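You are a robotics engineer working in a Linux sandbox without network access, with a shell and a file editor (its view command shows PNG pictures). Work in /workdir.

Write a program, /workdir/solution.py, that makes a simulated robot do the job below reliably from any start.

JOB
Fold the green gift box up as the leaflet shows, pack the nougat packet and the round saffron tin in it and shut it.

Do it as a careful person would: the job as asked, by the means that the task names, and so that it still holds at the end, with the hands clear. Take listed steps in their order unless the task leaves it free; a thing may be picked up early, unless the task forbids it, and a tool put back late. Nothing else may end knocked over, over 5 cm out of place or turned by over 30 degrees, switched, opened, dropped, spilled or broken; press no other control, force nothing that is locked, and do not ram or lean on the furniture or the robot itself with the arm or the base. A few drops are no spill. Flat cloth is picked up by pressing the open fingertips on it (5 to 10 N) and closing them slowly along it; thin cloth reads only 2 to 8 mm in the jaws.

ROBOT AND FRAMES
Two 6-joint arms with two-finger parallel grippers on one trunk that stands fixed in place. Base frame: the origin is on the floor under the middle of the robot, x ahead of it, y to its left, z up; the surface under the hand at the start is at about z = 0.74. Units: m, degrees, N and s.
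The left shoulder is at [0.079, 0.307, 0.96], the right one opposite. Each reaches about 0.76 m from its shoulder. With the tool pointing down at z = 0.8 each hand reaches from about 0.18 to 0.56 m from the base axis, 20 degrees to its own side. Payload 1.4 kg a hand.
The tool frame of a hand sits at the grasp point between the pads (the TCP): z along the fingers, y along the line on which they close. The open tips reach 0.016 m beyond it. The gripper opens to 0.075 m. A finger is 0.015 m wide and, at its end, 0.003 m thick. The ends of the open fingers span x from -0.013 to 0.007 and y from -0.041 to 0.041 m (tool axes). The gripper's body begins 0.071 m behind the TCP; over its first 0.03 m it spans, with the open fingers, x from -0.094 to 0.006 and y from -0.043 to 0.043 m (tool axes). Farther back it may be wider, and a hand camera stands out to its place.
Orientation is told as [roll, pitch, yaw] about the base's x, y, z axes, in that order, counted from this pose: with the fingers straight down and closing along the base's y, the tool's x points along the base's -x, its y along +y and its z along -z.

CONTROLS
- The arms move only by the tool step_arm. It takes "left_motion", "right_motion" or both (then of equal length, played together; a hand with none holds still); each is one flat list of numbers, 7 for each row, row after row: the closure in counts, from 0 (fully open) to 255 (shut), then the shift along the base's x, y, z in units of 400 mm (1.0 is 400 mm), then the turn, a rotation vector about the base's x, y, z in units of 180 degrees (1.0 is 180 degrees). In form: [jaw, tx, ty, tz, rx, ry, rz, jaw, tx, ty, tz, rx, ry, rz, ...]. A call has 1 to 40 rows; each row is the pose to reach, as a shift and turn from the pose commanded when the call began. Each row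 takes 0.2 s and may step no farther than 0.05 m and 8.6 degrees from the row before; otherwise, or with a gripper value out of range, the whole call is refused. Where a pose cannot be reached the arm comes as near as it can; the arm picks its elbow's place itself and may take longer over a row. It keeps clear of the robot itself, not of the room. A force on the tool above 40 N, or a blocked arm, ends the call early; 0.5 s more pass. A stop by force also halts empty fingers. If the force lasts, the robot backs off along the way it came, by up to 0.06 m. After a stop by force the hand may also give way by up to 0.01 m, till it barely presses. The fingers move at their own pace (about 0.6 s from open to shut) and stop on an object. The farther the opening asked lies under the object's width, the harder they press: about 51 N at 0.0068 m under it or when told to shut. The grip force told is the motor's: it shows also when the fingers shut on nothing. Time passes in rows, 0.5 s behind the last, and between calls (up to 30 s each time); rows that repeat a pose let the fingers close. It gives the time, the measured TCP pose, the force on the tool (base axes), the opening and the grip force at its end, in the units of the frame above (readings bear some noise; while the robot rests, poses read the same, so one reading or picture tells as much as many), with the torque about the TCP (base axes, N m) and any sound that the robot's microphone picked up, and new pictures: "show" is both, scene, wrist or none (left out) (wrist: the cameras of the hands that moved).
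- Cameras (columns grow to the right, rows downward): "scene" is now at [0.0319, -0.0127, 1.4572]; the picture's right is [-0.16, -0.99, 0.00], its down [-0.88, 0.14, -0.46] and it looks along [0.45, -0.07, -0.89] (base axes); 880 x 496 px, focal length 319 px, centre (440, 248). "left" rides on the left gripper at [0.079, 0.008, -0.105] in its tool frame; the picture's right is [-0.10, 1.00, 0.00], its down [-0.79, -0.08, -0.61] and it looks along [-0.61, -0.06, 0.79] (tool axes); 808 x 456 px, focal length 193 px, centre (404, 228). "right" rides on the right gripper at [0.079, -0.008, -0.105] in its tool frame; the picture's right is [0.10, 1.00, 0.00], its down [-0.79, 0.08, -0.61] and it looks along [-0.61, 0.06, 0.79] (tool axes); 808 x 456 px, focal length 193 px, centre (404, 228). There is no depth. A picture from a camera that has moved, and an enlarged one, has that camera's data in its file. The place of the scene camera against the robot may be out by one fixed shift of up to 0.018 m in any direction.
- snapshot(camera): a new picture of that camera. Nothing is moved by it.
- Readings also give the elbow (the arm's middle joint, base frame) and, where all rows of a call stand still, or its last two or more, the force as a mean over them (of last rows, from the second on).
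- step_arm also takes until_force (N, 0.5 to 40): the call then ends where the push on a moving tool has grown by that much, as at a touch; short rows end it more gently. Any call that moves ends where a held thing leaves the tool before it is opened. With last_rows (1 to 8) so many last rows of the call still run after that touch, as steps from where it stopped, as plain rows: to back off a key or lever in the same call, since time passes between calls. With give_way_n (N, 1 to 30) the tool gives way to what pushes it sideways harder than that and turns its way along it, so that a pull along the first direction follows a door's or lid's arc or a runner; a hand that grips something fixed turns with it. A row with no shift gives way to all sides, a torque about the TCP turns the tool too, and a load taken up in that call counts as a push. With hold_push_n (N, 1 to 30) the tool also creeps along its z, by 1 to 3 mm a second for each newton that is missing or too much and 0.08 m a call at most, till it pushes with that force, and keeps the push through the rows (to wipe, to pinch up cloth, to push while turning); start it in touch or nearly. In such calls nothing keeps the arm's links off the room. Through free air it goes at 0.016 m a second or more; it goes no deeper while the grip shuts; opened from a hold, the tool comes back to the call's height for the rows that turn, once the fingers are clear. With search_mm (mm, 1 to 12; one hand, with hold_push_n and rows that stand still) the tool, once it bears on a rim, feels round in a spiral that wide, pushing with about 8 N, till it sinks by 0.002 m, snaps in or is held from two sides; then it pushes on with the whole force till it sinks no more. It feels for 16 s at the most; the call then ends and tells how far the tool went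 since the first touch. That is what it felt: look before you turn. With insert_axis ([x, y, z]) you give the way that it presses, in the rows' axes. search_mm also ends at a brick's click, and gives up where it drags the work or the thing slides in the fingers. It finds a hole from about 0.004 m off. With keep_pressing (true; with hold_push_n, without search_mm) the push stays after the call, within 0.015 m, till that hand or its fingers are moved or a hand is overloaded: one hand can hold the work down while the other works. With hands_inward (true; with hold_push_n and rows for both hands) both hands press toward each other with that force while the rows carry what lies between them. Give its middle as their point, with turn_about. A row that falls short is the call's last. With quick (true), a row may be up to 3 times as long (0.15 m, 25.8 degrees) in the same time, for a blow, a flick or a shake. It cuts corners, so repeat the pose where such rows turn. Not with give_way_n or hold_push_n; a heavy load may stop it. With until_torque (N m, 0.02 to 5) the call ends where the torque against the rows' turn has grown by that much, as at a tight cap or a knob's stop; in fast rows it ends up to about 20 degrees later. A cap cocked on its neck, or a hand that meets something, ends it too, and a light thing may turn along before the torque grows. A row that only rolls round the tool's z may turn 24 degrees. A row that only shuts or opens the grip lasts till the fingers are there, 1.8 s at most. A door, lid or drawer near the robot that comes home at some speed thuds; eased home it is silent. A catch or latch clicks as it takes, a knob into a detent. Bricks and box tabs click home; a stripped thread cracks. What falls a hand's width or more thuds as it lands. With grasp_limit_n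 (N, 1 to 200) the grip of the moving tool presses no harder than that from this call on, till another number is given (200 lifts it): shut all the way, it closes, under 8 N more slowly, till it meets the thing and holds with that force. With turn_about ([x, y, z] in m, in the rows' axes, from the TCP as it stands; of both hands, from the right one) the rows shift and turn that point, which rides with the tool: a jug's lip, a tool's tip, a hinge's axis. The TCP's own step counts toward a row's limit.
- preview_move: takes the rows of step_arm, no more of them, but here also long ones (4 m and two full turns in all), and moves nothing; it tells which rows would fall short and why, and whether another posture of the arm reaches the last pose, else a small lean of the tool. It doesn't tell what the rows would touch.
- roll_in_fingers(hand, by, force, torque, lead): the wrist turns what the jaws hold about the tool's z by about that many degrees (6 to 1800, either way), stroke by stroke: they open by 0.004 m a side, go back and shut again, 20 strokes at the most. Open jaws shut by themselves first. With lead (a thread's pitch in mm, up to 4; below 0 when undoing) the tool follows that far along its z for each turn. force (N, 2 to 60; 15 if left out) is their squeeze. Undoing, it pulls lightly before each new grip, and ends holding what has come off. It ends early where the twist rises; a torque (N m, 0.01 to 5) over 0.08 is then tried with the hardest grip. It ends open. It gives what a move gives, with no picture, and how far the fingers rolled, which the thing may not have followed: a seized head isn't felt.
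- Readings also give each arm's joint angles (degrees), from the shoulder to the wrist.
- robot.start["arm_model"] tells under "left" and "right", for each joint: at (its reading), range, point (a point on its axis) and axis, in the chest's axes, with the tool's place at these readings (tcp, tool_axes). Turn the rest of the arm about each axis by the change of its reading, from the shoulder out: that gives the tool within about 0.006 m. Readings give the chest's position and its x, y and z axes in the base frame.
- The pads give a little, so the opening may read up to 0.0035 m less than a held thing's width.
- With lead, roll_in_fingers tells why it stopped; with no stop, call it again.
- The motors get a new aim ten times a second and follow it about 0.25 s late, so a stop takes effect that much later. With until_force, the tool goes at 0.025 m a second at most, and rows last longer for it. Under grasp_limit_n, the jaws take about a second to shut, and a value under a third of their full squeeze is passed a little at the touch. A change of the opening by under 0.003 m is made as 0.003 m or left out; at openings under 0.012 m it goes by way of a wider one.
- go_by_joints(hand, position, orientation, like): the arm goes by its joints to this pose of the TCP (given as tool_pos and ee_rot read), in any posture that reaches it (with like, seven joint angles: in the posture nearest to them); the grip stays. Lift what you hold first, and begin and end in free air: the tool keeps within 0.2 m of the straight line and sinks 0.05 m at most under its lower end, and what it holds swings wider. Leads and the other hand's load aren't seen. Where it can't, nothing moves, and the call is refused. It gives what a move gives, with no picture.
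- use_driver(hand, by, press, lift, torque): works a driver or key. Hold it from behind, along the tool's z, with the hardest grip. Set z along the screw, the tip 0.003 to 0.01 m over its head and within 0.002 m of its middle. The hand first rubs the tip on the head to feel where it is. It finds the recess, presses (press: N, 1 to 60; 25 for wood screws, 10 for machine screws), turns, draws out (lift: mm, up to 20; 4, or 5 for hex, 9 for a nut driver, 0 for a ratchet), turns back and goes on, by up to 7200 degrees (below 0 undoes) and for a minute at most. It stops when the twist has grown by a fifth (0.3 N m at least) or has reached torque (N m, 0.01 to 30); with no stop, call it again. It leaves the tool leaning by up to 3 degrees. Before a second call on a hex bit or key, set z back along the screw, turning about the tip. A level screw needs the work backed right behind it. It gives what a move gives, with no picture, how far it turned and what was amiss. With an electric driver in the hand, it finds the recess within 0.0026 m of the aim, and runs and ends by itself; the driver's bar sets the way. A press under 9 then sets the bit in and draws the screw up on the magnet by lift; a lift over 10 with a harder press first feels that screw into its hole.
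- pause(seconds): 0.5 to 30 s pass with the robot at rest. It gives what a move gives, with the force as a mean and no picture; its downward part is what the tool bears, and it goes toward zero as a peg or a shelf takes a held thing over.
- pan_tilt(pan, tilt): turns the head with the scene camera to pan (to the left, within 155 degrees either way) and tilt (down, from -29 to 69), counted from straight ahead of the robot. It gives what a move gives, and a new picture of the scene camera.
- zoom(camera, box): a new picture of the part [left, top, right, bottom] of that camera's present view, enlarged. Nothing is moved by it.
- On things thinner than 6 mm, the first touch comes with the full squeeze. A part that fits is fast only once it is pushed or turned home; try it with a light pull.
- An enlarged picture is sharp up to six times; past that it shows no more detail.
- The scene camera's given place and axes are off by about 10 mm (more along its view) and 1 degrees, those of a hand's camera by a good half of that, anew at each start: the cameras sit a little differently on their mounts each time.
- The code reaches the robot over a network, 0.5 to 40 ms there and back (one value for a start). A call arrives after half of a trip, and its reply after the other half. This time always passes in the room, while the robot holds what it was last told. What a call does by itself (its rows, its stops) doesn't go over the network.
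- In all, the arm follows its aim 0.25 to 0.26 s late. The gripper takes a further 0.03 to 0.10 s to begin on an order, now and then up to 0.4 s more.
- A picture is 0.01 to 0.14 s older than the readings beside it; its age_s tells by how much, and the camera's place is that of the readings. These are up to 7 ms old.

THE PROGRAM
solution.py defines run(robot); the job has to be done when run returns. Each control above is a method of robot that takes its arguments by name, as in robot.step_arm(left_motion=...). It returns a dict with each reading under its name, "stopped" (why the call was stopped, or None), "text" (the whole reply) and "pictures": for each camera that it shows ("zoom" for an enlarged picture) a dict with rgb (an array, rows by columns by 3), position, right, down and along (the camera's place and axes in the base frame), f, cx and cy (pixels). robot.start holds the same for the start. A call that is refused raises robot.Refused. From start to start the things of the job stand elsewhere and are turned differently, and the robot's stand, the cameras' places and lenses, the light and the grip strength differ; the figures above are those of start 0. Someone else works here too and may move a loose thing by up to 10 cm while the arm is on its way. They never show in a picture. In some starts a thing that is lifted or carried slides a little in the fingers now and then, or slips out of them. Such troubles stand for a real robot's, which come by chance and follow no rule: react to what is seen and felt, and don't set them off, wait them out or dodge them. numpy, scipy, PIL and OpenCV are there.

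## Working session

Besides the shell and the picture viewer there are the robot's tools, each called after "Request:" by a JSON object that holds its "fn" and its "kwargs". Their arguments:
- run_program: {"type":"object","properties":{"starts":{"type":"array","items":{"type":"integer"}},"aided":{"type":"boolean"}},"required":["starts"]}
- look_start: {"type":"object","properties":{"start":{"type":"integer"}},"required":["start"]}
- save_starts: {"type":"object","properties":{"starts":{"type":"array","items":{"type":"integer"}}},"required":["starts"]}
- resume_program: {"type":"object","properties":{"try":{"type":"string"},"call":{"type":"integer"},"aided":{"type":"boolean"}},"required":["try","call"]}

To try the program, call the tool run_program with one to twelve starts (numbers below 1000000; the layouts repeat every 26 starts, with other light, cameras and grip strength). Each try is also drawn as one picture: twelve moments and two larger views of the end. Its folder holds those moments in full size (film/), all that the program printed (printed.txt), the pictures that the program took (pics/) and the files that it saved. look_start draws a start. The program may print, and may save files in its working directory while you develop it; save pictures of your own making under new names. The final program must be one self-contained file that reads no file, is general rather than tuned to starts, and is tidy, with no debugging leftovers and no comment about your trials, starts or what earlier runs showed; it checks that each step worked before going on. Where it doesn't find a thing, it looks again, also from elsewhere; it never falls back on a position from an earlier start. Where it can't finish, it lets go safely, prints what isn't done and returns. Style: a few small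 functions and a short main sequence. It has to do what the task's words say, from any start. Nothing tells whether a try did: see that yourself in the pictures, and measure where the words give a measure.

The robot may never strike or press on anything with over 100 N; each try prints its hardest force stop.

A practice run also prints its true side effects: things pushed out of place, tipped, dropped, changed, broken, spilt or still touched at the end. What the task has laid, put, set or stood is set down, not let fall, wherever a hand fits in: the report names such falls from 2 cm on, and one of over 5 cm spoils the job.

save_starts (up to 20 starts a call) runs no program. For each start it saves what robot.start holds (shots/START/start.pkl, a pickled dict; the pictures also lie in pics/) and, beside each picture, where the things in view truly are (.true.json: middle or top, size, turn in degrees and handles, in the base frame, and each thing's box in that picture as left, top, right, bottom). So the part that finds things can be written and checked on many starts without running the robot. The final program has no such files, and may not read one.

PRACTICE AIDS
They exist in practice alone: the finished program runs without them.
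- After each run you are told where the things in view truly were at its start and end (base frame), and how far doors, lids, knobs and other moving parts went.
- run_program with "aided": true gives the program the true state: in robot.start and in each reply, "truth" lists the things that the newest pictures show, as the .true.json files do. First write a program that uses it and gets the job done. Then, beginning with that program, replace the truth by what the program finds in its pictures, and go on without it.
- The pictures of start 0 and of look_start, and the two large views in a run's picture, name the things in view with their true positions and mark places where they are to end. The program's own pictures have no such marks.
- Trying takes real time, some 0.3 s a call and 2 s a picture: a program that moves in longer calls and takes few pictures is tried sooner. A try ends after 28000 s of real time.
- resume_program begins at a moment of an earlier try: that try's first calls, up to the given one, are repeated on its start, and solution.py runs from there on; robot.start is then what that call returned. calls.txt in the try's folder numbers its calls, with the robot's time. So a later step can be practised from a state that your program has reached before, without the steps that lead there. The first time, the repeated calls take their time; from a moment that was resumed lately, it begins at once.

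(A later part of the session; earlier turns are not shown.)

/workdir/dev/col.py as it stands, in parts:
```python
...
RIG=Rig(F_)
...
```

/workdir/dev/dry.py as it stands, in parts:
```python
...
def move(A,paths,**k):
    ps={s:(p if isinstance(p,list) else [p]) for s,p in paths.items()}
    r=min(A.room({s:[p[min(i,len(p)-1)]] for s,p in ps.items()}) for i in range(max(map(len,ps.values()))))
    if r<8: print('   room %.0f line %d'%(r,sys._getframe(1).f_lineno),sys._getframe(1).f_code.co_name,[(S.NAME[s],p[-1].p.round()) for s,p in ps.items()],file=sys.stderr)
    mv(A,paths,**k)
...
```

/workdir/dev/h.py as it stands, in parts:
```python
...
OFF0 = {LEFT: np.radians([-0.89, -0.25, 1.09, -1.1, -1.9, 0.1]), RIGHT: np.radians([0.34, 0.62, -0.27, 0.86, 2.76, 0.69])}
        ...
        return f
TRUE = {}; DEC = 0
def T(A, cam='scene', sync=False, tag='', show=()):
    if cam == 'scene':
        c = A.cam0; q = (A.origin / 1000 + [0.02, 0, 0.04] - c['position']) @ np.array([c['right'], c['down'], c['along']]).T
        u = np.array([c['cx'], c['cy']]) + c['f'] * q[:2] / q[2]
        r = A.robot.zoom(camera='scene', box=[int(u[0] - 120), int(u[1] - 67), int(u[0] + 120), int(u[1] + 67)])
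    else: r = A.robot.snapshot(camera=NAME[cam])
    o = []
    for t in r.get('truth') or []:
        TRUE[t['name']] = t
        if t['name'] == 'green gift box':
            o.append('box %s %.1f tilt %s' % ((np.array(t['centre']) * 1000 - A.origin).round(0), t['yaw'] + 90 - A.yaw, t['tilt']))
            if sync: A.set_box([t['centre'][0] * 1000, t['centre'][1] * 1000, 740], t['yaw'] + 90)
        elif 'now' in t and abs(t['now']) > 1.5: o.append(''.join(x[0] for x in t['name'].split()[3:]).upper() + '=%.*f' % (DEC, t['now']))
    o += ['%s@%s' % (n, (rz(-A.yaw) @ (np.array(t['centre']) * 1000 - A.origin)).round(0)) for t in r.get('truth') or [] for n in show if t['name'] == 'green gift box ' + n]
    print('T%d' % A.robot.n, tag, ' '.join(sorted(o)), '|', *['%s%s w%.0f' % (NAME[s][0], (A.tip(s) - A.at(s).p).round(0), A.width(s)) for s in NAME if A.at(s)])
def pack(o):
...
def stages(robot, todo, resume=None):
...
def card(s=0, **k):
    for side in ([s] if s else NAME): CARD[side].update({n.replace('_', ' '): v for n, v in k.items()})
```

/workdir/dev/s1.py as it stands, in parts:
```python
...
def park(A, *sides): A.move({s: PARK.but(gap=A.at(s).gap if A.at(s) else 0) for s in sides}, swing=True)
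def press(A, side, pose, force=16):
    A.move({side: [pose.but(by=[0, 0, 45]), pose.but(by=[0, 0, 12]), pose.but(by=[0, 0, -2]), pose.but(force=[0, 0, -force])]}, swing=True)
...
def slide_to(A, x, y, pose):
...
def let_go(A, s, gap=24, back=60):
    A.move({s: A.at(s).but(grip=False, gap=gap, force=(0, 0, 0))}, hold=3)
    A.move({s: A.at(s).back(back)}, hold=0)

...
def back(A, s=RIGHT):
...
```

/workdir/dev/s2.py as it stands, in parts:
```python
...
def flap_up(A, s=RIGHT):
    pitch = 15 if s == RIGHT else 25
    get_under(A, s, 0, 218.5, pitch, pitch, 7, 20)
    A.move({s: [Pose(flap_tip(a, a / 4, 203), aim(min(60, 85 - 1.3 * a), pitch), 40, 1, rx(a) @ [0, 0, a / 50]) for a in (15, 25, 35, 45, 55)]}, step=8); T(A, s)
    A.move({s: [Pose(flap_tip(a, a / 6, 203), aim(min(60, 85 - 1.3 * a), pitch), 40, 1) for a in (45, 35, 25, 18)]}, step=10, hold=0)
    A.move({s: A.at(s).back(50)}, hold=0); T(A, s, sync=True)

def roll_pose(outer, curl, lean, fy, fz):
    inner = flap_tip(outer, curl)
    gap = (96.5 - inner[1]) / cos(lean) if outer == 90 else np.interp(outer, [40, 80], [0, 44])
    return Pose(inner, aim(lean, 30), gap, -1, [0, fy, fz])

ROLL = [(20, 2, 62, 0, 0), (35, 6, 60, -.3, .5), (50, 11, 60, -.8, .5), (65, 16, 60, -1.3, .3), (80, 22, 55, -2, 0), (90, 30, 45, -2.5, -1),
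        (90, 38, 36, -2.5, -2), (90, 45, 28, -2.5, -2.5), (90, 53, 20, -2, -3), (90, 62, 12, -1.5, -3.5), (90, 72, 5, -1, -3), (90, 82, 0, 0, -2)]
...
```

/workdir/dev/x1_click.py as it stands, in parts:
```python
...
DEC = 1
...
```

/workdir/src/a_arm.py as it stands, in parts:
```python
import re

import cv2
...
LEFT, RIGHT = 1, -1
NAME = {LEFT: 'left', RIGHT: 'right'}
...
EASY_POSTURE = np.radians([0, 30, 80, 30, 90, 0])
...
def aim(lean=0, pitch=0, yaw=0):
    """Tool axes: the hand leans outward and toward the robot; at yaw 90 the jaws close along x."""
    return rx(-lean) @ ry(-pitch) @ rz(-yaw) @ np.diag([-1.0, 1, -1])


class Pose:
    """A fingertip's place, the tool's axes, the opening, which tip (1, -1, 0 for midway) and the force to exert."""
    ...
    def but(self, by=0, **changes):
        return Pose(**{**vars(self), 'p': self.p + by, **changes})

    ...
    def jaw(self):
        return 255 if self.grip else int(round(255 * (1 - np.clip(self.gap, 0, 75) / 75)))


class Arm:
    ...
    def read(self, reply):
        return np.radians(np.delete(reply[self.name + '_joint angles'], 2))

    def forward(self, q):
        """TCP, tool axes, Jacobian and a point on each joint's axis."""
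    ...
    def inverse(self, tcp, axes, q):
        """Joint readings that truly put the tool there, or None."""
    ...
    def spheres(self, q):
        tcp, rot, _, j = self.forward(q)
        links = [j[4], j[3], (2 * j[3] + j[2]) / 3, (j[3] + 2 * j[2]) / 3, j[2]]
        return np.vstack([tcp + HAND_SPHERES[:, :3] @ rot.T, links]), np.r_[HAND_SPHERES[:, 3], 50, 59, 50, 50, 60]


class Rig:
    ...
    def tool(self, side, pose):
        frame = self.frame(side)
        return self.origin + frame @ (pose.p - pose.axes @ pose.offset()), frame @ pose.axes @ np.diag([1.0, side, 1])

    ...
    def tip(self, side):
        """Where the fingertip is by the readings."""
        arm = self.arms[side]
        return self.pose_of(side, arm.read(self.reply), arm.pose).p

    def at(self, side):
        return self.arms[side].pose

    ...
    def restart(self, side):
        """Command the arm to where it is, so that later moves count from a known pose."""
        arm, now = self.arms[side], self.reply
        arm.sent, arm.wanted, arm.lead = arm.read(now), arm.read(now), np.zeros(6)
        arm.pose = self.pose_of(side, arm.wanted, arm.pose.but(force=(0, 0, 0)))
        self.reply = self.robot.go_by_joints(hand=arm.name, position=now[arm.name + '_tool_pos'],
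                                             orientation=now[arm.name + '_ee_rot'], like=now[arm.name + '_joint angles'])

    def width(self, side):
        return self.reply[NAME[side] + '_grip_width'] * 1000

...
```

```bash
cd /workdir; cat dev/s2.py; cat dev/x1.py; cat dev/x1_click.py; cat dev/dry.py; cat dev/col.py
```

```text
def keyed(x, table):
    table = np.array(table, float)
    return [np.interp(x, table[:, 0], column) for column in table.T[1:]]

EAR_AIM = {'front': [(-60, 36, 0, 12, 90), (-30, 36, 10, 20, 90), (0, 36, 30, 20, 90), (35, 30, 40, 22, 70), (70, 25, 45, 20, 60), (100, 23, 45, 15, 65),
                     (115, 23, 40, 10, 65), (130, 23, 35, 0, 65), (142, 23, 25, 0, 65), (155, 23, 25, -10, 85)],
           'back': [(0, 18, 50, 8, 0), (35, 20, 50, 15, 0), (70, 22, 42, 28, 25), (100, 22, 40, 30, 35), (120, 22, 40, 28, 55), (155, 22, 38, 28, 60)]}
HOLD = Pose([0, 60, 3], aim(35, 3, 90), 60)

def ear_push(wall, ear, force, stands=92):
    angles = {wall: stands + np.interp(ear, [0, 40, 90, 150], [0, 4, 0, -8]), wall + ' ear': ear}
    height, *slant = keyed(ear, EAR_AIM[wall])
    spot = behind(wall + ' ear', angles, END[wall] * (56.5 + height), 129, aim(*slant))
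    return spot.but(force=placed(wall + ' ear', angles)[0] @ [0, 0, force])

def ear_path(wall):
    if wall == 'back':
        first = [Pose([108, 112, 15], aim(50, 3, 0)), Pose([85, 122, 16], aim(50, 5, 0))]
        return first + [ear_push(wall, e, 0.4 + e / 100) for e in range(0, 151, 15)]
    return [ear_push(wall, e, max(0, 0.4 + e / 100)) for e in range(-60, 151, 15)]

def fold_ear(A, s, wall):
    path = ear_path(wall)
    A.move({s: Pose([0, 220, 100], aim(45, 10, 20))}, swing=True, hold=0)
    A.move({s: [path[0].back(65), path[0]]}, swing=True); T(A, s)
    for part in (path[1:-10], path[-10:-5], path[-5:-2], path[-2:]):
        A.move({s: part}, step=8); T(A, s)
    A.move({s: [ear_push(wall, e, max(0, e - 90) / 60) for e in (135, 120, 100, 80, 65)]}, step=10, hold=0)
    A.move({s: A.at(s).back(70)}, hold=0); T(A, s, sync=True); card(s, **{wall + '_ear': 80})

def ears_r(A, s=RIGHT):
    slide_to(A, 385, A.origin[1], Pose([0, 20, 3], aim(20, 3, 90), 50))
    press(A, -s, HOLD, 16); T(A, sync=True)
    fold_ear(A, s, 'back'); fold_ear(A, s, 'front')

def flap_tip(outer, curl, y=197):
    return on('inner', {'outer': outer, 'top': curl, 'inner': curl}, -6, y, -1)

def flap_up(A, s=RIGHT):
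    pitch = 15 if s == RIGHT else 25
    get_under(A, s, 0, 218.5, pitch, pitch, 7, 20)
    A.move({s: [Pose(flap_tip(a, a / 4, 203), aim(min(60, 85 - 1.3 * a), pitch), 40, 1, rx(a) @ [0, 0, a / 50]) for a in (15, 25, 35, 45, 55)]}, step=8); T(A, s)
    A.move({s: [Pose(flap_tip(a, a / 6, 203), aim(min(60, 85 - 1.3 * a), pitch), 40, 1) for a in (45, 35, 25, 18)]}, step=10, hold=0)
    A.move({s: A.at(s).back(50)}, hold=0); T(A, s, sync=True)

def roll_pose(outer, curl, lean, fy, fz):
    inner = flap_tip(outer, curl)
    gap = (96.5 - inner[1]) / cos(lean) if outer == 90 else np.interp(outer, [40, 80], [0, 44])
    return Pose(inner, aim(lean, 30), gap, -1, [0, fy, fz])

ROLL = [(20, 2, 62, 0, 0), (35, 6, 60, -.3, .5), (50, 11, 60, -.8, .5), (65, 16, 60, -1.3, .3), (80, 22, 55, -2, 0), (90, 30, 45, -2.5, -1),
        (90, 38, 36, -2.5, -2), (90, 45, 28, -2.5, -2.5), (90, 53, 20, -2, -3), (90, 62, 12, -1.5, -3.5), (90, 72, 5, -1, -3), (90, 82, 0, 0, -2)]

def roll(A, s=RIGHT):
    path = [roll_pose(*k) for k in ROLL]
    A.move({s: [path[0].back(50), path[0]]}); T(A, s)
    for part in (path[1:4], path[4:6], path[6:8], path[8:10], path[10:]):
        A.move({s: part}, step=7); T(A, s)
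    A.move({s: Pose([-6, 90, 24], aim(0, 30), 8, 0, [0, 0, -1], grip=True)}, hold=5, grasp_limit_n=30); T(A, s)
    A.move({s: A.at(s).but(force=[0, 0, -10])}, hold=3); T(A, s)
    let_go(A, s, 35, 70); T(A, s); T(A, sync=True)

def run(robot):
    stages(robot, [ears_r, flap_up, roll], ('052_start0', 'crease'))
HOLD2 = Pose([0, 35, 3], aim(30, 3, 90), 60)
def ear_top(wall, angle, **more):
    pitch = {'front': 8, 'back': 32}[wall] + END[wall] * (angle - 85)
    return Pose(on(wall + ' ear', {wall: angle, wall + ' ear': 88}, END[wall] * 84, 122), aim(0, pitch), 3, grip=True).but(**more)

def square(A, s, wall):
    take = ear_top(wall, 76, grip=False, gap=34, by=[0, 3, 0])
    A.move({s: [take.back(55), take]}, swing=True)
    pinch(A, s, 10); T(A, s)
    A.move({s: [ear_top(wall, 85), ear_top(wall, 92), ear_top(wall, 97, force=[-END[wall] * 2, 0, -2])]}, step=4, hold=3); T(A, s)
    A.move({s: ear_top(wall, 90)}, hold=0)
    let_go(A, s, 30, 55); T(A, s)

def squares(A, s=RIGHT):
    card(front=80, back=78, lid=-18, front_ear=80, back_ear=80); card(RIGHT, outer=29)
    press(A, -s, HOLD2, 16); T(A, sync=True)
    square(A, s, 'back'); square(A, s, 'front')

def Z(A, s, p, half=40):
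    c = A.robot.snapshot(camera=NAME[s])['pictures']; c = c.get(NAME[s])
    if c is None: return
    q = ((A.origin + rz(A.yaw) @ p) / 1000 - c['position']) @ np.array([c['right'], c['down'], c['along']]).T
    u = np.array([c['cx'], c['cy']]) + c['f'] * q[:2] / q[2]
    A.robot.zoom(camera=NAME[s], box=[int(u[0] - 67), int(u[1] - 38), int(u[0] + 67), int(u[1] + 38)])


def front_edge(angle, y=-23):
    deep, lean, pitch, push = keyed(angle, [(0, 1, 20, 6, 15), (12, 1.5, 20, 8, 15), (25, 3, 22, 14, 11), (40, 7, 26, 20, 7), (70, 12, 32, 24, 4)])
    axes = aim(lean, pitch, 90)
    return Pose(on('front', {'front': angle}, -116, y) + deep * axes[:, 2], axes, 30, -1, [push, 0, 0])

def front(A, s=LEFT):
    card(back=88, lid=-18, back_ear=-41); T(A, sync=True)
    hold = Pose([-2, 48, 3], aim(37, -2, 90), 48)
    press(A, -s, hold, 22); T(A, sync=True)
    edge = front_edge(0).but(force=(0, 0, 0)); tip = edge.but(by=[-7, 0, 0])
    A.move({s: [tip.but(by=[0, 0, 30]), tip.but(by=[0, 0, 8])]}, swing=True, hold=0)
    A.move({s: [tip.but(by=[0, 0, -3]), tip.but(force=[0, 0, -2.5]), edge.but(force=[2.5, 0, -1.5]), edge.but(force=[7, 0, -2])]}, step=4); T(A, s)
    A.move({s: edge.but(force=[15, 0, -2]), -s: hold.but(force=[-6, 0, -22])}); T(A, s)
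    A.move({s: [front_edge(a) for a in (0, 6, 12)]}, step=6); T(A, s)
    A.move({s: [front_edge(a) for a in (18, 25)]}, step=6); T(A, s)
    A.move({s: [front_edge(a) for a in (32, 40)], -s: [hold.but(force=[-f, 0, -22]) for f in (3, 0)]}, step=6); T(A, s)
    A.move({s: [front_edge(a) for a in (50, 60, 70)]}, step=6); T(A, s)
    A.move({s: [front_edge(a).but(force=(0, 0, 0)) for a in (55, 40)]}, hold=0)
    A.move({s: A.at(s).back(45)}, hold=0); T(A, s); card(front=33)

def run(robot):
    stages(robot, [front], ('064_start0', 'back'))
HOLD2 = Pose([0, 35, 3], aim(30, 3, 90), 60)
def ear_top(wall, angle, **more):
    pitch = {'front': 8, 'back': 32}[wall] + END[wall] * (angle - 85)
    return Pose(on(wall + ' ear', {wall: angle, wall + ' ear': 88}, END[wall] * 84, 122), aim(0, pitch), 3, grip=True).but(**more)

def square(A, s, wall):
    take = ear_top(wall, 76, grip=False, gap=34, by=[0, 3, 0])
    A.move({s: [take.back(55), take]}, swing=True)
    pinch(A, s, 10); T(A, s)
    A.move({s: [ear_top(wall, 85), ear_top(wall, 92), ear_top(wall, 97, force=[-END[wall] * 2, 0, -2])]}, step=4, hold=3); T(A, s)
    A.move({s: ear_top(wall, 90)}, hold=0)
    let_go(A, s, 30, 55); T(A, s)

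def squares(A, s=RIGHT):
    card(front=80, back=78, lid=-18, front_ear=80, back_ear=80); card(RIGHT, outer=29)
    press(A, -s, HOLD2, 16); T(A, sync=True)
    square(A, s, 'back'); square(A, s, 'front')

def Z(A, s, p, half=40):
    c = A.robot.snapshot(camera=NAME[s])['pictures']; c = c.get(NAME[s])
    if c is None: return
    q = ((A.origin + rz(A.yaw) @ p) / 1000 - c['position']) @ np.array([c['right'], c['down'], c['along']]).T
    u = np.array([c['cx'], c['cy']]) + c['f'] * q[:2] / q[2]
    A.robot.zoom(camera=NAME[s], box=[int(u[0] - 67), int(u[1] - 38), int(u[0] + 67), int(u[1] + 38)])

DEC = 1
def roll5(A, s=RIGHT):
    card(front=88, back=88, lid=-18, front_ear=80, back_ear=80); card(RIGHT, outer=46)
    let_go(A, -s, 30, 90); A.move({-s: HOLD2.but(by=[0, 20, 85])}); T(A, sync=True)
    press(A, -s, HOLD2, 18); T(A, sync=True)
    path = [roll_pose(*k) for k in ROLL[2:]]
    A.move({s: [path[0].but(by=[0, 25, 0]), path[0]]}); T(A, s)
    for part in (path[1:4], path[4:6], path[6:7], path[7:8], path[8:9], path[9:]):
        A.move({s: part}, step=7); T(A, s)

def seat(A, s=RIGHT):
    A.move({s: Pose([-6, 85.5, 22], aim(-3, 26), 14, -1, [0, 0, -2])}, step=5, hold=0)
    A.move({s: A.at(s).but(gap=10, grip=True)}, hold=6, grasp_limit_n=22); T(A, s)
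    A.move({s: A.at(s).but(force=[0, 0, -10])}, hold=1)
    A.move({-s: [A.at(-s).but(force=(0, 0, 0)), A.at(-s).back(95)]}, hold=0); park(A, -s); T(A, s)

def click(A, s=RIGHT):
    for lean in (-10, -17, -24):
        A.move({s: A.at(s).but(axes=aim(lean, 26), gap=10 - lean * .4, force=[0, 0, -14])}, step=4, hold=2); T(A, s); print(A.reply['right_grasp_force'])
    A.move({s: A.at(s).but(axes=aim(0, 26), gap=10, force=[0, 0, -10])}, step=4, hold=2); T(A, s)
    let_go(A, s, 35, 70); T(A, s)

def run(robot):
    stages(robot, [seat, click], ('076_start0', 'roll5'))
import sys; sys.path.insert(0,'/workdir')
import pickle, solution as S, numpy as np, io,contextlib,os
class Fake:
    def __init__(s,b): s.start=pickle.load(open('/workdir/shots/0/start.pkl','rb')); s.BOX=b
    def __getattr__(s,n): return lambda **k: dict(s.start, pictures={'zoom':0}, text='clock', stopped=None, truth=[], left_grip_width=0.002, right_grip_width=0.002)
os.chdir('/tmp'); S.DRY=True
mv=S.Rig.move
def move(A,paths,**k):
    ps={s:(p if isinstance(p,list) else [p]) for s,p in paths.items()}
    r=min(A.room({s:[p[min(i,len(p)-1)]] for s,p in ps.items()}) for i in range(max(map(len,ps.values()))))
    if r<8: print('   room %.0f line %d'%(r,sys._getframe(1).f_lineno),sys._getframe(1).f_code.co_name,[(S.NAME[s],p[-1].p.round()) for s,p in ps.items()],file=sys.stderr)
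    mv(A,paths,**k)
S.Rig.move=move
sys.path.insert(0,'/workdir/dev'); import col
pl=S.Rig.plan
def plan(A,paths,step,swing):
    out=pl(A,paths,step,swing)
    if swing and CHK:
        for s,rows in out.items():
            hits={}
            for q,p in rows:
                if p is not paths[s][0]: break
                for h in col.chk(A.pose_of(s,q,p),S.CARD[s],S.CARD[-s],lim=8).split(':')[:-1]:
                    hits[h.lstrip('-0123456789 ')]=(A.pose_of(s,q,p).p.round().astype(int).tolist(),A.pose_of(s,q,p).axes[:,2].round(2).tolist())
            if hits: f=sys._getframe(3); print('   swing',S.NAME[s],hits,'from',A.at(s) and A.at(s).p.round(),'line',f.f_lineno,f.f_code.co_name,f.f_back.f_code.co_name,f.f_back.f_lineno,file=sys.stderr)
    return out
CHK=os.environ.get('CHK','1')=='1'; S.Rig.plan=plan
for b in ([[345,50,740.]] if len(sys.argv)<2 else [[390,y,740.] for y in map(float,sys.argv[1:])]):
    print(b,file=sys.stderr); [c.clear() for c in S.CARD.values()]
    try:
        with contextlib.redirect_stdout(io.StringIO()): S.run(Fake(b))
        print('ok',file=sys.stderr)
    except S.Failed as e:
        import traceback; print('FAIL',e,[(f.name,f.lineno) for f in traceback.extract_tb(e.__traceback__)][3:-3],file=sys.stderr)
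"""offline clearance of a hand (left-hand notation) to the card"""
import sys; sys.path.insert(0,'/workdir')
import numpy as np, cv2, pickle
import solution as S
from solution import *
def box(x,y,z,d=7):
    g=np.stack(np.meshgrid(*[np.linspace(a,b,int((b-a)/d)+2) for a,b in (x,y,z)]),-1).reshape(-1,3)
    return g[(np.isin(g[:,0],x))|np.isin(g[:,1],y)|np.isin(g[:,2],z)]
th=np.radians(np.arange(0,360,15))
BODY=np.vstack([box((-94,6),(-47,47),(-101,-71)), np.vstack([np.c_[-44+33*np.cos(th),33*np.sin(th),np.full(len(th),z)] for z in range(-190,-100,8)])])
c=box((-22,22),(-22,22),(-22,5)); CAM=np.vstack([c@ry(-37.6).T+[79,0,-105], box((0,70),(-12,12),(-140,-125))])
def parts(p):
    tcp=p.p-p.axes@p.offset(); F=FINGER[::1]
    out={}
    for n,s in (('f+',1),('f-',-1)):
        f=F[F[:,1]*s>0]; fi=f.copy(); fi[:,1]=s*np.interp(-f[:,2],[0,25,68],[0,0,4])
        out[n]=np.vstack([f,fi])+[1.5,s*p.gap/2,16]
    out['body']=BODY; out['cam']=CAM
    return {k:tcp+v@p.axes.T for k,v in out.items()}
def poly_d(pts,poly):
    a=np.array(poly,float); b=np.roll(a,-1,0); d=b-a; L=(d*d).sum(1)+1e-9
    t=np.clip(((pts[:,None]-a)*d).sum(2)/L,0,1); dist=np.linalg.norm(pts[:,None]-a-t[...,None]*d,axis=2).min(1)
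    y=pts[:,1,None]; cross=((a[:,1]>y)!=(b[:,1]>y))&(pts[:,0,None]<a[:,0]+(y-a[:,1])*d[:,0]/np.where(d[:,1]==0,1,d[:,1]))
    return np.where(cross.sum(1)%2,0,dist)
def chk(p,ang,far=None,lim=6,skip=(),world=None):
    P=parts(p); res={}
    for k,v in P.items():
        z=(v if world is None else v@world[0].T+world[1])[:,2].min()
        if z<lim: res['table/'+k]=z
        for sgn,an in ((1,ang),(-1,far or ang)):
            for n in PANELS:
                if n in skip and k[0]=='f': continue
                r,s=placed(n,an); q=(v*[1,sgn,1]-s)@r; q=q[np.abs(q[:,2]-1.5)<lim+2]
                if len(q):
                    d=np.hypot(poly_d(q[:,:2],PANELS[n][3]),q[:,2]-1.5).min()-1.5
                    key=('~' if sgn<0 and n not in('floor','front','back','lid','tuck') else '')+n+'/'+k
                    if d<lim: res[key]=min(d,res.get(key,99))
    return ' '.join('%s:%.0f'%kv for kv in res.items())
class F_: start=pickle.load(open('/workdir/shots/0/start.pkl','rb'))
RIG=Rig(F_)
def room(side,poses,x=400,ys=(50,150,250),other=None):
    o=[]
    for y in ys:
        RIG.origin=np.array([x,y,740.])
        RIG.arms[-side].wanted=np.radians([-60,0,100,70,90,0]) if other is None else RIG.solve(-side,other,EASY_POSTURE)
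        o.append(int(RIG.room({side:poses})))
    return o
def clear(p,ang,far=None,skip=(),cap=25,near=16):
    """least clearance of the hand, leaving out skipped panels for the fingers and the table near the tips"""
    P=parts(p); best=cap
    for k,v in P.items():
        if k[0]=='f': v=v[::3]
        w=v[np.linalg.norm(v-p.p,axis=1)>near] if k[0]=='f' else v
        best=min(best,w[:,2].min())
        for sgn,an in ((1,ang),(-1,far or ang)):
            for n in PANELS:
                if n in skip and k[0]=='f' and sgn>0: continue
                r,s=placed(n,an); q=(w*[1,sgn,1]-s)@r; q=q[np.abs(q[:,2]-1.5)<best+1.5]
                if len(q): best=min(best,np.hypot(poly_d(q[:,:2],PANELS[n][3]),q[:,2]-1.5).min()-1.5)
    return best
def why(paths, origin):
    """which limit binds"""
    RIG.origin=np.array([*origin,740.]); o=[]; sp={}
    for s,p in paths.items():
        a=RIG.arms[s]; q=a.inverse(*RIG.tool(s,p),EASY_POSTURE)
        if q is None: return NAME[s][0]+' out'
        m=np.degrees(np.abs(a.limits-q[:,None]).min(1)); c,r=sp[s]=a.spheres(q)
        t=np.linalg.norm(np.maximum(c[:,[0,2]]-[160,875],0),axis=1)-r
        o.append('%s J%d:%.0f j3=%.0f tr%.0f'%(NAME[s][0],m.argmin()+1,m.min(),np.degrees(q[2]),t.min()))
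    if len(sp)==2:
        d=np.linalg.norm(sp[1][0][:,None]-sp[-1][0],axis=2)-sp[1][1][:,None]-sp[-1][1]; i,j=np.unravel_index(d.argmin(),d.shape); o.append('LR%.0f(%d,%d)'%(d.min(),i,j))
    return ' '.join(o)
```

```bash
cd /workdir; sed -n '/^HOLD2/,$p' runs/070_start0/solution.py | sed -n '/^def stand/,$p'; echo -------; sed -n '/^def ears_l/,$p' runs/066_start0/solution.py; echo ------; cat dev/vis0.py; cat v.sh dev/m.py; cat runs/080_start0/printed.txt | head -20
```

```text
def stand(A, s=RIGHT):
    card(front=80, back=85, lid=-18, front_ear=80, back_ear=80); card(RIGHT, outer=29)
    path = [roll_pose(*k) for k in ROLL[:5] + [(88, 22, 55, -3, 0)]]
    A.move({s: Pose([-25, 170, 100], aim(20, 25), 30)}, hold=0)
    A.move({s: path[0].back(50).but(by=[0, 20, 50])}, swing=True, hold=0); A.move({s: [path[0].back(50), path[0]]}); T(A, s)
    A.move({s: path[1:]}, step=7, hold=3); T(A, s)
    A.move({s: [p.but(force=(0, 0, 0)) for p in path[4:1:-1]] + [path[2].but(by=[0, 25, 0], force=(0, 0, 0))]}, hold=0); T(A, s); card(s, outer=46)

def roll3(A, s=RIGHT):
    path = [roll_pose(*k) for k in ROLL[2:]]
    A.move({s: [path[0].but(by=[0, 25, 0]), path[0]]}); T(A, s)
    for part in (path[1:2], path[2:4], path[4:6], path[6:8], path[8:]):
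        A.move({s: part}, step=7); T(A, s)
    A.move({s: Pose([-6, 90, 24], aim(0, 30), 8, 0, [0, 0, -1], grip=True)}, hold=5, grasp_limit_n=15); T(A, s)


def capture(A, s=LEFT):
    card(front=80, back=85, lid=-18, front_ear=80, back_ear=80)
    for x in (-18, 0):
        lift(A, s, 70); T(A, sync=True)
        take = Pose([x, 95, 20], aim(0, 22), 30)
        A.move({s: [take.back(70), take]}, swing=True)
        A.move({s: take.but(by=[0, -3, 0], gap=3, grip=True)}, hold=6, grasp_limit_n=4); T(A, s)
        A.move({s: A.at(s).but(p=[x * 0.7, 90.5, 3], force=[0, 0, -3])}, step=4, hold=2); T(A, s)
        if x: A.move({s: A.at(s).but(force=(0, 0, 0), grip=False, gap=25)}, hold=3)
    A.move({s: A.at(s).but(force=[0, 0, -9])}, step=4, hold=3)
    A.move({s: A.at(s).but(force=[0, 0, -9])}, hold=5, grasp_limit_n=200)
    A.move({s: A.at(s).but(force=[0, 0, -14], axes=aim(-2, 22))}, hold=1); T(A, sync=True)

def run(robot):
    stages(robot, [capture, roll3, click], ('069_start0', 'stand'))
-------
def ears_l(A, s=LEFT):
    card(front=80, back=78, lid=-18); card(RIGHT, front_ear=80, back_ear=80); card(LEFT, front_ear=-35, back_ear=-30)
    lift(A, s, 70); park(A, LEFT, RIGHT)
    press(A, -s, Pose([8,42,3],aim(38,0,90),54), 16); T(A, sync=True)
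    fold_ear(A, s, 'back'); fold_ear(A, s, 'front')

def flap_r(A, s=RIGHT):
    lift(A, s, 70); park(A, LEFT, RIGHT); press(A, -s, HOLD2, 16); T(A, sync=True); flap_up(A, s); card(s, outer=29); lift(A, -s, 70); park(A, s)

def capture(A, s=LEFT):
    take = Pose([0, 94, 20], aim(0, 22), 36)
    A.move({s: [take.back(70), take]}, swing=True); T(A, s)
    A.move({s: take.but(by=[0, -3, 0], gap=3, grip=True)}, hold=6, grasp_limit_n=6); T(A, s)
    A.move({s: [A.at(s).but(force=[0, 0, -4]), A.at(s).but(p=[0, 90.5, 4], force=[0, 0, -12])]}, step=4, hold=3); T(A, s)
    A.move({s: A.at(s).but(force=[0, 0, -14])}, hold=3, grasp_limit_n=200); T(A, s)
    T(A, sync=True)

def roll2(A, s=RIGHT):
    path = [roll_pose(*k) for k in ROLL]
    A.move({s: path[0].back(50).but(by=[0, 20, 50])}, swing=True, hold=0); A.move({s: [path[0].back(50), path[0]]}); T(A, s)
    for part in (path[1:4], path[4:6], path[6:8], path[8:10], path[10:]):
        A.move({s: part}, step=7); T(A, s)
    A.move({s: Pose([-6, 90, 24], aim(0, 30), 8, 0, [0, 0, -1], grip=True)}, hold=5, grasp_limit_n=8); T(A, s)

def click(A, s=RIGHT):
    A.move({s: A.at(s).but(by=[0, 0, -15], force=[0, 0, -14])}, step=4, hold=3); T(A, s)
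    let_go(A, s, 35, 70); T(A, s); T(A, sync=True)

def run(robot):
    stages(robot, [ears_l, flap_r, capture, roll2, click], ('061_start0', 'ears_r'))
------
import numpy as np, cv2
from scipy.optimize import least_squares
from scipy.ndimage import map_coordinates, gaussian_filter
HALF = np.array([(-105.5,0),(-106.5,4.5),(-110,9),(-116,11),(-116,91.5),(-114.5,91.5),(-112,118),(-99,144),(-62,144),(-58.8,141),(-58.3,152),(-58.3,155),(-54.5,155),(-51,218.5),
  (51,218.5),(54.5,155),(58.3,155),(58.3,152),(58.8,141),(62,144),(99,144),(112,118),(114.5,91.5),(116,91.5),(116,83.5),(119,83.5),(121.8,93.6),(128.7,105),(138.7,115.3),(151.5,124.7),(166,133.1),(203.3,133.1),(220.3,83.5),(227.5,83.5),(227.5,78),(259,78),(267,76.4),(274,71.5),(279,64.5),(280.5,56.5),(280.5,0)])/1000
OUT = np.vstack([HALF[:-1], (HALF[1:]*[1,-1])[::-1]])
def samples(poly, ds=0.004):
    P=[];N=[];I=[]
    for i,(a,b) in enumerate(zip(poly,np.roll(poly,-1,0))):
        L=np.linalg.norm(b-a)
        if L<0.006: continue
        n=max(1,int(L/ds)); t=(np.arange(n)+.5)/n; d=(b-a)/L
        P+=list(a+t[:,None]*(b-a)); N+=[[-d[1],d[0]]]*n; I+=[i]*n
    return np.array(P),np.array(N),np.array(I)
SP,SN,SI=samples(OUT)
def greenness(rgb):
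    f=cv2.GaussianBlur(rgb.astype(np.float32),(0,0),0.7)
    return (f[...,1]-f[...,0])/(f[...,1]+f[...,0]+12)
def pj(C,R,f,cx,cy,X):
    q=(X-C)@R; z=np.maximum(q[...,2],1e-3)
    return np.stack([cx+f*q[...,0]/z,cy+f*q[...,1]/z],-1)
def fit_cam(c,origin,expv,free_f=False,draw=None):
    C0=np.array(c['position'])-origin; R0=np.array([c['right'],c['down'],c['along']]).T
    U,_,V=np.linalg.svd(R0); R0=U@V
    g=greenness(c['rgb']); red=cv2.GaussianBlur(c['rgb'][...,0].astype(np.float32),(0,0),0.6)
    gm=np.clip(g/0.12,0,1); tb=(g<0.05)&(red>70)
    H,W=g.shape; x=np.zeros(7)
    cam=lambda x:(C0+x[:3],expv(x[3:6])@R0,c['f']*(1+x[6]*free_f),c['cx'],c['cy'])
    for rng in [30,20,12,8,5,3,3,2]:
        C=cam(x)[0]; facing=((C[:2]-SP)*SN).sum(1)>0
        X=np.c_[SP,np.where(facing,0.0,0.003)]
        u=pj(*cam(x),X); t=pj(*cam(x),X+np.c_[SN[:,1],-SN[:,0],0*SN[:,0]]*1e-4)-u
        n=np.c_[-t[:,1],t[:,0]]; n/=np.linalg.norm(n,axis=1)[:,None]+1e-12
        o=pj(*cam(x),X+np.c_[SN,0*SN[:,0]]*1e-4)-u; n*=np.sign((n*o).sum(1))[:,None]
        s=np.arange(-rng-3,rng+3.01,0.5); Q=u[:,None]+s[None,:,None]*n[:,None]
        S=lambda im:map_coordinates(im,[Q[...,1]-.5,Q[...,0]-.5],order=1,cval=0)
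        G=S(gm);T=S(tb.astype('f'));Rd=S(red)
        gr=Rd[:,7:-5]-Rd[:,5:-7]
        sc=gr*G[:,:-12]*T[:,12:]*np.exp(-0.5*(s[6:-6]/rng)**2)
        k=np.clip(sc.argmax(1),1,gr.shape[1]-2); i=np.arange(len(k))
        a,b,d=gr[i,k-1],gr[i,k],gr[i,k+1]; off=s[6:-6][k]+0.5*np.clip(0.5*(a-d)/np.minimum(a-2*b+d,-1e-3),-1,1)
        ok=(sc[i,k]>10)&(u[:,0]>3)&(u[:,0]<W-3)&(u[:,1]>3)&(u[:,1]<H-3)&((X-C)@cam(x)[1][:,2]>0.02)
        tgt=u+off[:,None]*n
        res=lambda x:np.r_[((pj(*cam(x),X[ok])-tgt[ok])*n[ok]).sum(1),x[:3]/0.01*rng/8,x[3:6]/0.08*rng/8,x[6]/0.02]
        r=least_squares(res,x,loss='cauchy',f_scale=max(0.4,rng/6),x_scale=0.01); x=r.x
    e=r.fun[:-7]; scale=np.abs((o*n).sum(1))[ok]/1e-4
    if draw is not None:
        im=cv2.resize(c['rgb'][...,::-1],None,fx=2,fy=2)
        for p,k in zip(pj(*cam(x),X),ok): cv2.circle(im,(int(p[0]*2),int(p[1]*2)),1,(0,0,255) if k else (255,0,0),-1)
        cv2.imwrite(draw,im)
    return dict(C=cam(x)[0]+origin,R=cam(x)[1],x=x,n=ok.sum(),med=np.median(np.abs(e)),idx=np.nonzero(ok)[0],emm=-e/scale*1000,scale=scale)
#!/bin/bash
# v.sh cols width [glob] : montage of last run's pictures
cd /workdir; d=${RUN:-$(ls -d runs/* | tail -1)}; echo $d
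python3 dev/m.py pics/a.png $1 $2 $(ls $d/pics/${3:-*}.png | grep -v '/000_')
import sys,glob
from PIL import Image, ImageDraw
# usage: m.py out cols width files...
out,cols,w=sys.argv[1],int(sys.argv[2]),int(sys.argv[3]); fs=sys.argv[4:]
h=int(w*496/880); rows=(len(fs)+cols-1)//cols
W=Image.new('RGB',(cols*w,rows*h),'white')
for k,f in enumerate(fs):
    im=Image.open(f).convert('RGB'); s=min(w/im.width,h/im.height)
    im=im.resize((int(im.width*s),int(im.height*s)),Image.LANCZOS)
    d=ImageDraw.Draw(im); n=f.split('/')[-1][:-4]; d.rectangle([0,0,7*len(n),12],fill='black'); d.text((2,0),n,fill='yellow')
    W.paste(im,((k%cols)*w,(k//cols)*h))
W.save(out)
T62  LBE=-41 RBE=-41 RLW=-3 box [0. 0. 1.] 0.0 tilt 0 | l[-2. -1.  0.] w0 r[-1.  1.  0.] w60
T64  BW=92 L=-18 LBE=-41 RBE=-41 RLW=-3 box [1. 1. 1.] 0.0 tilt 0 | l[-2. -1. -0.] w0 r[-6.  6. -4.] w48
  !65 ['stops so far: 1, the hardest at 46 N', 'stopped in row 18 (left hand): the force on the tool passed its limit at 46 N (the readings are from after the stop) (hand on the other arm); the commanded po
Traceback (most recent call last):
  File "solution.py", line 623, in run
    stages(robot, [front], ('064_start0', 'back'))
    ~~~~~~^^^^^^^^^^^^^^^^^^^^^^^^^^^^^^^^^^^^^^^^
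  File "solution.py", line 380, in stages
    try: f(A)
         ~^^^
  File "solution.py", line 612, in front
    A.move({s: [tip.but(by=[0, 0, 30]), tip.but(by=[0, 0, 8])]}, swing=True, hold=0)
    ~~~~~~^^^^^^^^^^^^^^^^^^^^^^^^^^^^^^^^^^^^^^^^^^^^^^^^^^^^^^^^^^^^^^^^^^^^^^^^^^
  File "solution.py", line 237, in move
    targets = self.send(targets, options)
  File "solution.py", line 227, in send
```

View /workdir/start0/pics/000_scene.png

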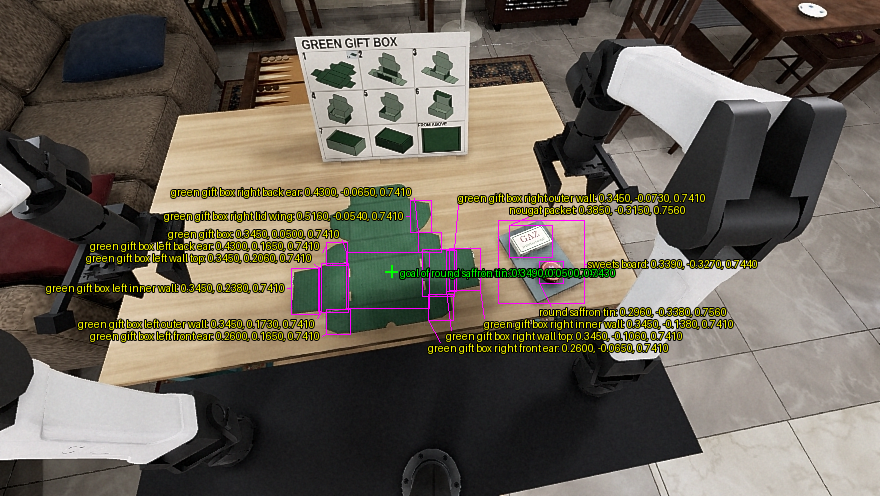

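```bash
cd /workdir; python3 - <<'E'
import re
s=open('dev/h.py').read()
s=s.replace("""        elif 'now' in t and abs(t['now']) > 1.5: o.append(''.join(x[0] for x in t['name'].split()[3:]).upper() + '=%.*f' % (DEC, t['now']))""",
"""        elif 'now' in t and abs(t['now'] - LAST.get(t['name'], 0)) > 1.2: LAST[t['name']] = t['now']; o.append(''.join(x[0] for x in t['name'].split()[3:]).upper() + '=%.*f' % (DEC, t['now']))""")
s=s.replace("TRUE = {}; DEC = 0","TRUE = {}; LAST = {}; DEC = 0")
s=s.replace("""o.append('box %s %.1f tilt %s' % ((np.array(t['centre']) * 1000 - A.origin).round(0), t['yaw'] + 90 - A.yaw, t['tilt']))""",
"""d = np.array(t['centre']) * 1000 - A.origin - [0, 0, 1]; dy = t['yaw'] + 90 - A.yaw
            if np.abs(d).max() > 1.2 or dy or t['tilt']: o.append('box %s %.0f tilt %s' % (I(d), dy, t['tilt']))""")
s=s.replace("""*['%s%s w%.0f' % (NAME[s][0], (A.tip(s) - A.at(s).p).round(0), A.width(s)) for s in NAME if A.at(s)])""",
"""*['%s%s w%.0f' % (NAME[s][0], I(A.tip(s) - A.at(s).p), A.width(s)) for s in NAME if A.at(s) and A.at(s).p[2] < 150])""")
s=s.replace("def T(A,","def I(v): return '(' + ','.join('%d' % round(x) for x in v) + ')'\ndef T(A,")
open('dev/h.py','w').write(s)
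s=open('src/a_arm.py').read()
s=s.replace("""        self.reply = self.robot.go_by_joints(hand=arm.name, position=now[arm.name + '_tool_pos'],
                                             orientation=now[arm.name + '_ee_rot'], like=now[arm.name + '_joint angles'])
""","""        arm.target = np.r_[arm.sent, arm.pose.jaw()]
        with contextlib.suppress(self.robot.Refused):
            self.reply = self.robot.go_by_joints(hand=arm.name, position=now[arm.name + '_tool_pos'],
                                                 orientation=now[arm.name + '_ee_rot'], like=now[arm.name + '_joint angles'])
""").replace("import re\n","import contextlib\nimport re\n",1)
open('src/a_arm.py','w').write(s)
E
cp dev/x1.py dev/x1_front.py
cat > dev/x1.py <<'E'
HOLD2 = Pose([0, 35, 3], aim(30, 3, 90), 60)
SLIDER = Pose([0, 15, 3], aim(15, 5, 90), 50)
def shift_r(A):
    card(front=88, back=91, lid=-20, front_ear=80, back_ear=80); card(RIGHT, outer=90, top=79, inner=101, front_ear=90, back_ear=90)
    park(A, RIGHT); T(A, sync=True)
    slide_to(A, 385, 50, SLIDER); park(A, LEFT)

def flap_l(A, s=LEFT):
    press(A, -s, HOLD2, 18); T(A, sync=True)
    flap_up(A, s); card(s, outer=29)

def roll_l(A, s=LEFT):
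    path = [roll_pose(*k) for k in ROLL]
    A.move({s: [path[0].back(50), path[0]]}); T(A, s)
    for part in (path[1:4], path[4:6], path[6:8], path[8:10], path[10:]):
        A.move({s: part}, step=7); T(A, s)

def click_l(A, s=LEFT):
    card(s, outer=90, top=79, inner=101)
    A.move({s: Pose([-6, 85.5, 22], aim(-3, 26), 14, -1, [0, 0, -2])}, step=5, hold=0)
    A.move({s: A.at(s).but(gap=10, grip=True)}, hold=6, grasp_limit_n=22); T(A, s)
    A.move({s: A.at(s).but(force=[0, 0, -10])}, hold=1)
    A.move({-s: [A.at(-s).but(force=(0, 0, 0)), A.at(-s).back(95)]}, hold=0); park(A, -s); T(A, s)
    for lean in (-10, -17, -24):
        A.move({s: A.at(s).but(axes=aim(lean, 26), gap=10 - lean * .4, force=[0, 0, -14])}, step=4, hold=2); heard = 'click' in A.reply['text']; T(A, s)
        if heard: break
    A.move({s: A.at(s).but(axes=aim(0, 26), gap=10, force=[0, 0, -10])}, step=4, hold=2); T(A, s)
    let_go(A, s, 35, 70); park(A, s); T(A, sync=True)

def run(robot):
    stages(robot, [shift_r, flap_l, roll_l, click_l], ('079_start0', 'click'))
E
./b.sh src/a_arm.py src/b_card.py dev/h.py dev/s1.py dev/s2.py dev/x1.py; python3 dev/dry.py
```

```text
[345, 50, 740.0]
ok
```

Request:
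{"fn": "resume_program", "kwargs": {"try": "079_start0", "call": 310, "aided": true}}

```text
start 0: the program ran to its end; ended at 643 s after 31 calls; force stops 0; side effects: gift box is still touched; picture: runs/081_start0/film.png
truly, at the start (base frame, m): green gift box middle [0.345, 0.05, 0.741], turned -90.0 degrees; nougat packet middle [0.385, -0.315, 0.756], turned -75.0 degrees; green gift box inside top [0.349, 0.05, 0.743], turned -90.0 degrees; round saffron tin middle [0.296, -0.338, 0.756], turned -75.0 degrees; sweets board middle [0.339, -0.327, 0.744], turned -75.0 degrees; green gift box left inner wall middle [0.345, 0.238, 0.741], turned to 0.0 degrees (shut 90.0, open 0.0); green gift box left wall top middle [0.345, 0.206, 0.741], turned to 0.0 degrees (shut 90.0, open 0.0); green gift box right inner wall middle [0.345, -0.138, 0.741], turned to 0.0 degrees (shut 90.0, open 0.0); green gift box left outer wall middle [0.345, 0.173, 0.741], turned to -0.0 degrees (shut 90.0, open 0.0); green gift box right wall top middle [0.345, -0.106, 0.741], turned to 0.0 degrees (shut 90.0, open 0.0); green gift box left front ear middle [0.26, 0.165, 0.741], turned to -0.0 degrees (shut 90.0, open 0.0); green gift box right outer wall middle [0.345, -0.073, 0.741], turned to -0.0 degrees (shut 90.0, open 0.0); green gift box left back ear middle [0.43, 0.165, 0.741], turned to 0.0 degrees (shut 90.0, open 0.0); green gift box right back ear middle [0.43, -0.065, 0.741], turned to 0.0 degrees (shut 90.0, open 0.0); green gift box right front ear middle [0.26, -0.065, 0.741], turned to -0.0 degrees (shut 90.0, open 0.0); green gift box right lid wing middle [0.516, -0.054, 0.741], turned to 0.0 degrees (shut 90.0, open 0.0)
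truly, at the end (base frame, m): green gift box middle [0.393, 0.044, 0.741], turned -80.0 degrees; round saffron tin middle [0.296, -0.338, 0.756], turned -75.0 degrees; green gift box right inner wall middle [0.407, -0.041, 0.773], turned to 101.0 degrees (shut 90.0, open 0.0); green gift box right outer wall middle [0.408, -0.048, 0.771], turned to 89.6 degrees (shut 90.0, open 0.0); green gift box right front ear middle [0.376, -0.05, 0.771], turned to 89.5 degrees (shut 90.0, open 0.0); green gift box right wall top middle [0.408, -0.045, 0.801], turned to 78.1 degrees (shut 90.0, open 0.0); green gift box back wall middle [0.448, 0.053, 0.771], turned to 90.9 degrees (shut 90.0, open 0.0); green gift box front wall middle [0.336, 0.034, 0.771], turned to 88.0 degrees (shut 90.0, open 0.0); green gift box left inner wall middle [0.361, 0.23, 0.742], turned to -0.1 degrees (shut 90.0, open 0.0); green gift box left wall top middle [0.367, 0.198, 0.742], turned to 0.2 degrees (shut 90.0, open 0.0); green gift box lid middle [0.464, 0.056, 0.853], turned to -18.4 degrees (shut 90.0, open 0.0); green gift box right lid wing middle [0.483, -0.046, 0.853], turned to -3.1 degrees (shut 90.0, open 0.0); green gift box left back ear middle [0.408, 0.143, 0.769], turned to 79.3 degrees (shut 90.0, open 0.0); green gift box left front ear middle [0.344, 0.133, 0.77], turned to 75.9 degrees (shut 90.0, open 0.0); green gift box left outer wall middle [0.372, 0.165, 0.741], turned to -0.0 degrees (shut 90.0, open 0.0); green gift box left lid wing middle [0.447, 0.158, 0.854], turned to -1.2 degrees (shut 90.0, open 0.0)
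truly, parts that move: green gift box left inner wall turns from 90 (shut) to 0 (open) degrees: 0 at the start, -0.1 to 0 on the way, -0.1 at the end; green gift box left wall top turns from 90 (shut) to 0 (open) degrees: 0 at the start, 0 to 0.5 on the way, 0.2 at the end; green gift box right inner wall turns from 90 (shut) to 0 (open) degrees: 0 at the start, 0 to 110.7 on the way, 101 at the end; green gift box left outer wall turns from 90 (shut) to 0 (open) degrees: -0 at the start, -0 to 0.2 on the way, -0 at the end; green gift box right wall top turns from 90 (shut) to 0 (open) degrees: 0 at the start, 0 to 79.5 on the way, 78.1 at the end; green gift box left front ear turns from 90 (shut) to 0 (open) degrees: -0 at the start, -0 to 76.1 on the way, 75.9 at the end; green gift box right outer wall turns from 90 (shut) to 0 (open) degrees: -0 at the start, -0 to 90.4 on the way, 89.6 at the end; green gift box left back ear turns from 90 (shut) to 0 (open) degrees: 0 at the start, 0 to 79.5 on the way, 79.3 at the end
T312  L=-20 LBE=79 LFE=76 RFE=90 RIW=101 RLW=-3 ROW=90 RWT=78 box (-6,-9,1) 0 tilt 0 |
T316  BW=91 FW=88 L=-19 box (7,-2,0) 10 tilt 0 | l(0,-1,0) w50
T320  box (-5,3,0) 9 tilt 0 | l(-2,-4,0) w50
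T324  box (8,-6,0) 10 tilt 0 | l(2,-3,0) w50
== shift_r ends at call 325
T327   | r(-3,3,-1) w60
T331 up  | l(7,-24,8) w70 r(-4,3,-1) w60
T333   | l(-2,0,2) w40 r(-3,3,-1) w60
T335   | l(3,-5,3) w40 r(-3,3,-1) w60
T338   | l(5,2,0) w40 r(-3,3,-1) w60
== flap_l ends at call 338
  !339 ["left hand out of reach, approached as far as the arm can: row 1 (row 1: the arm would meet the robot's body; short by 0.007 m and 1.0 degrees)"]
FAILED a move ended early: left hand out of reach, approached as far as the arm can: row 1 (row 1: the arm would meet the robot's body; short by 0.007 m and 1.0 degrees) [('roll_l', 594), ('move', 238)]
```

```bash
cd /workdir; cat > /tmp/a.py <<'E'
import sys; sys.path.insert(0,'dev')
from col import *
RIG.origin=np.array([393,44,740.]); RIG.yaw=10
p=roll_pose(*ROLL[0]).back(50)
a=RIG.arms[1]; a.error=OFF0[1]; q=a.inverse(*RIG.tool(1,p),EASY_POSTURE); print(np.degrees(q)); c,r=a.spheres(q); print(np.c_[c,r].round()); print(a.forward(q)[3].round())
E
python3 /tmp/a.py; ./v.sh 3 520 '*left*'
```

```text
[-30.6  26.6 155.4 -26.4  28.5  12.1]
[[ 315.  292.  773.   15.]
 [ 320.  263.  825.   15.]
 [ 329.  381.  824.   25.]
 [ 334.  354.  872.   25.]
 [ 286.  350.  811.   25.]
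 [ 291.  322.  860.   25.]
 [ 269.  391.  868.   42.]
 [ 214.  345.  849.   25.]
 [ 172.  298.  827.   36.]
 [ 280.  430.  898.   50.]
 [ 223.  396.  949.   59.]
 [ 209.  388. 1032.   50.]
 [ 194.  379. 1114.   50.]
 [ 179.  370. 1196.   60.]]
[[  60.  300.  919.]
 [  77.  310.  960.]
 [ 179.  370. 1196.]
 [ 223.  396.  949.]
 [ 280.  430.  898.]
 [ 271.  389.  866.]]
runs/081_start0
```

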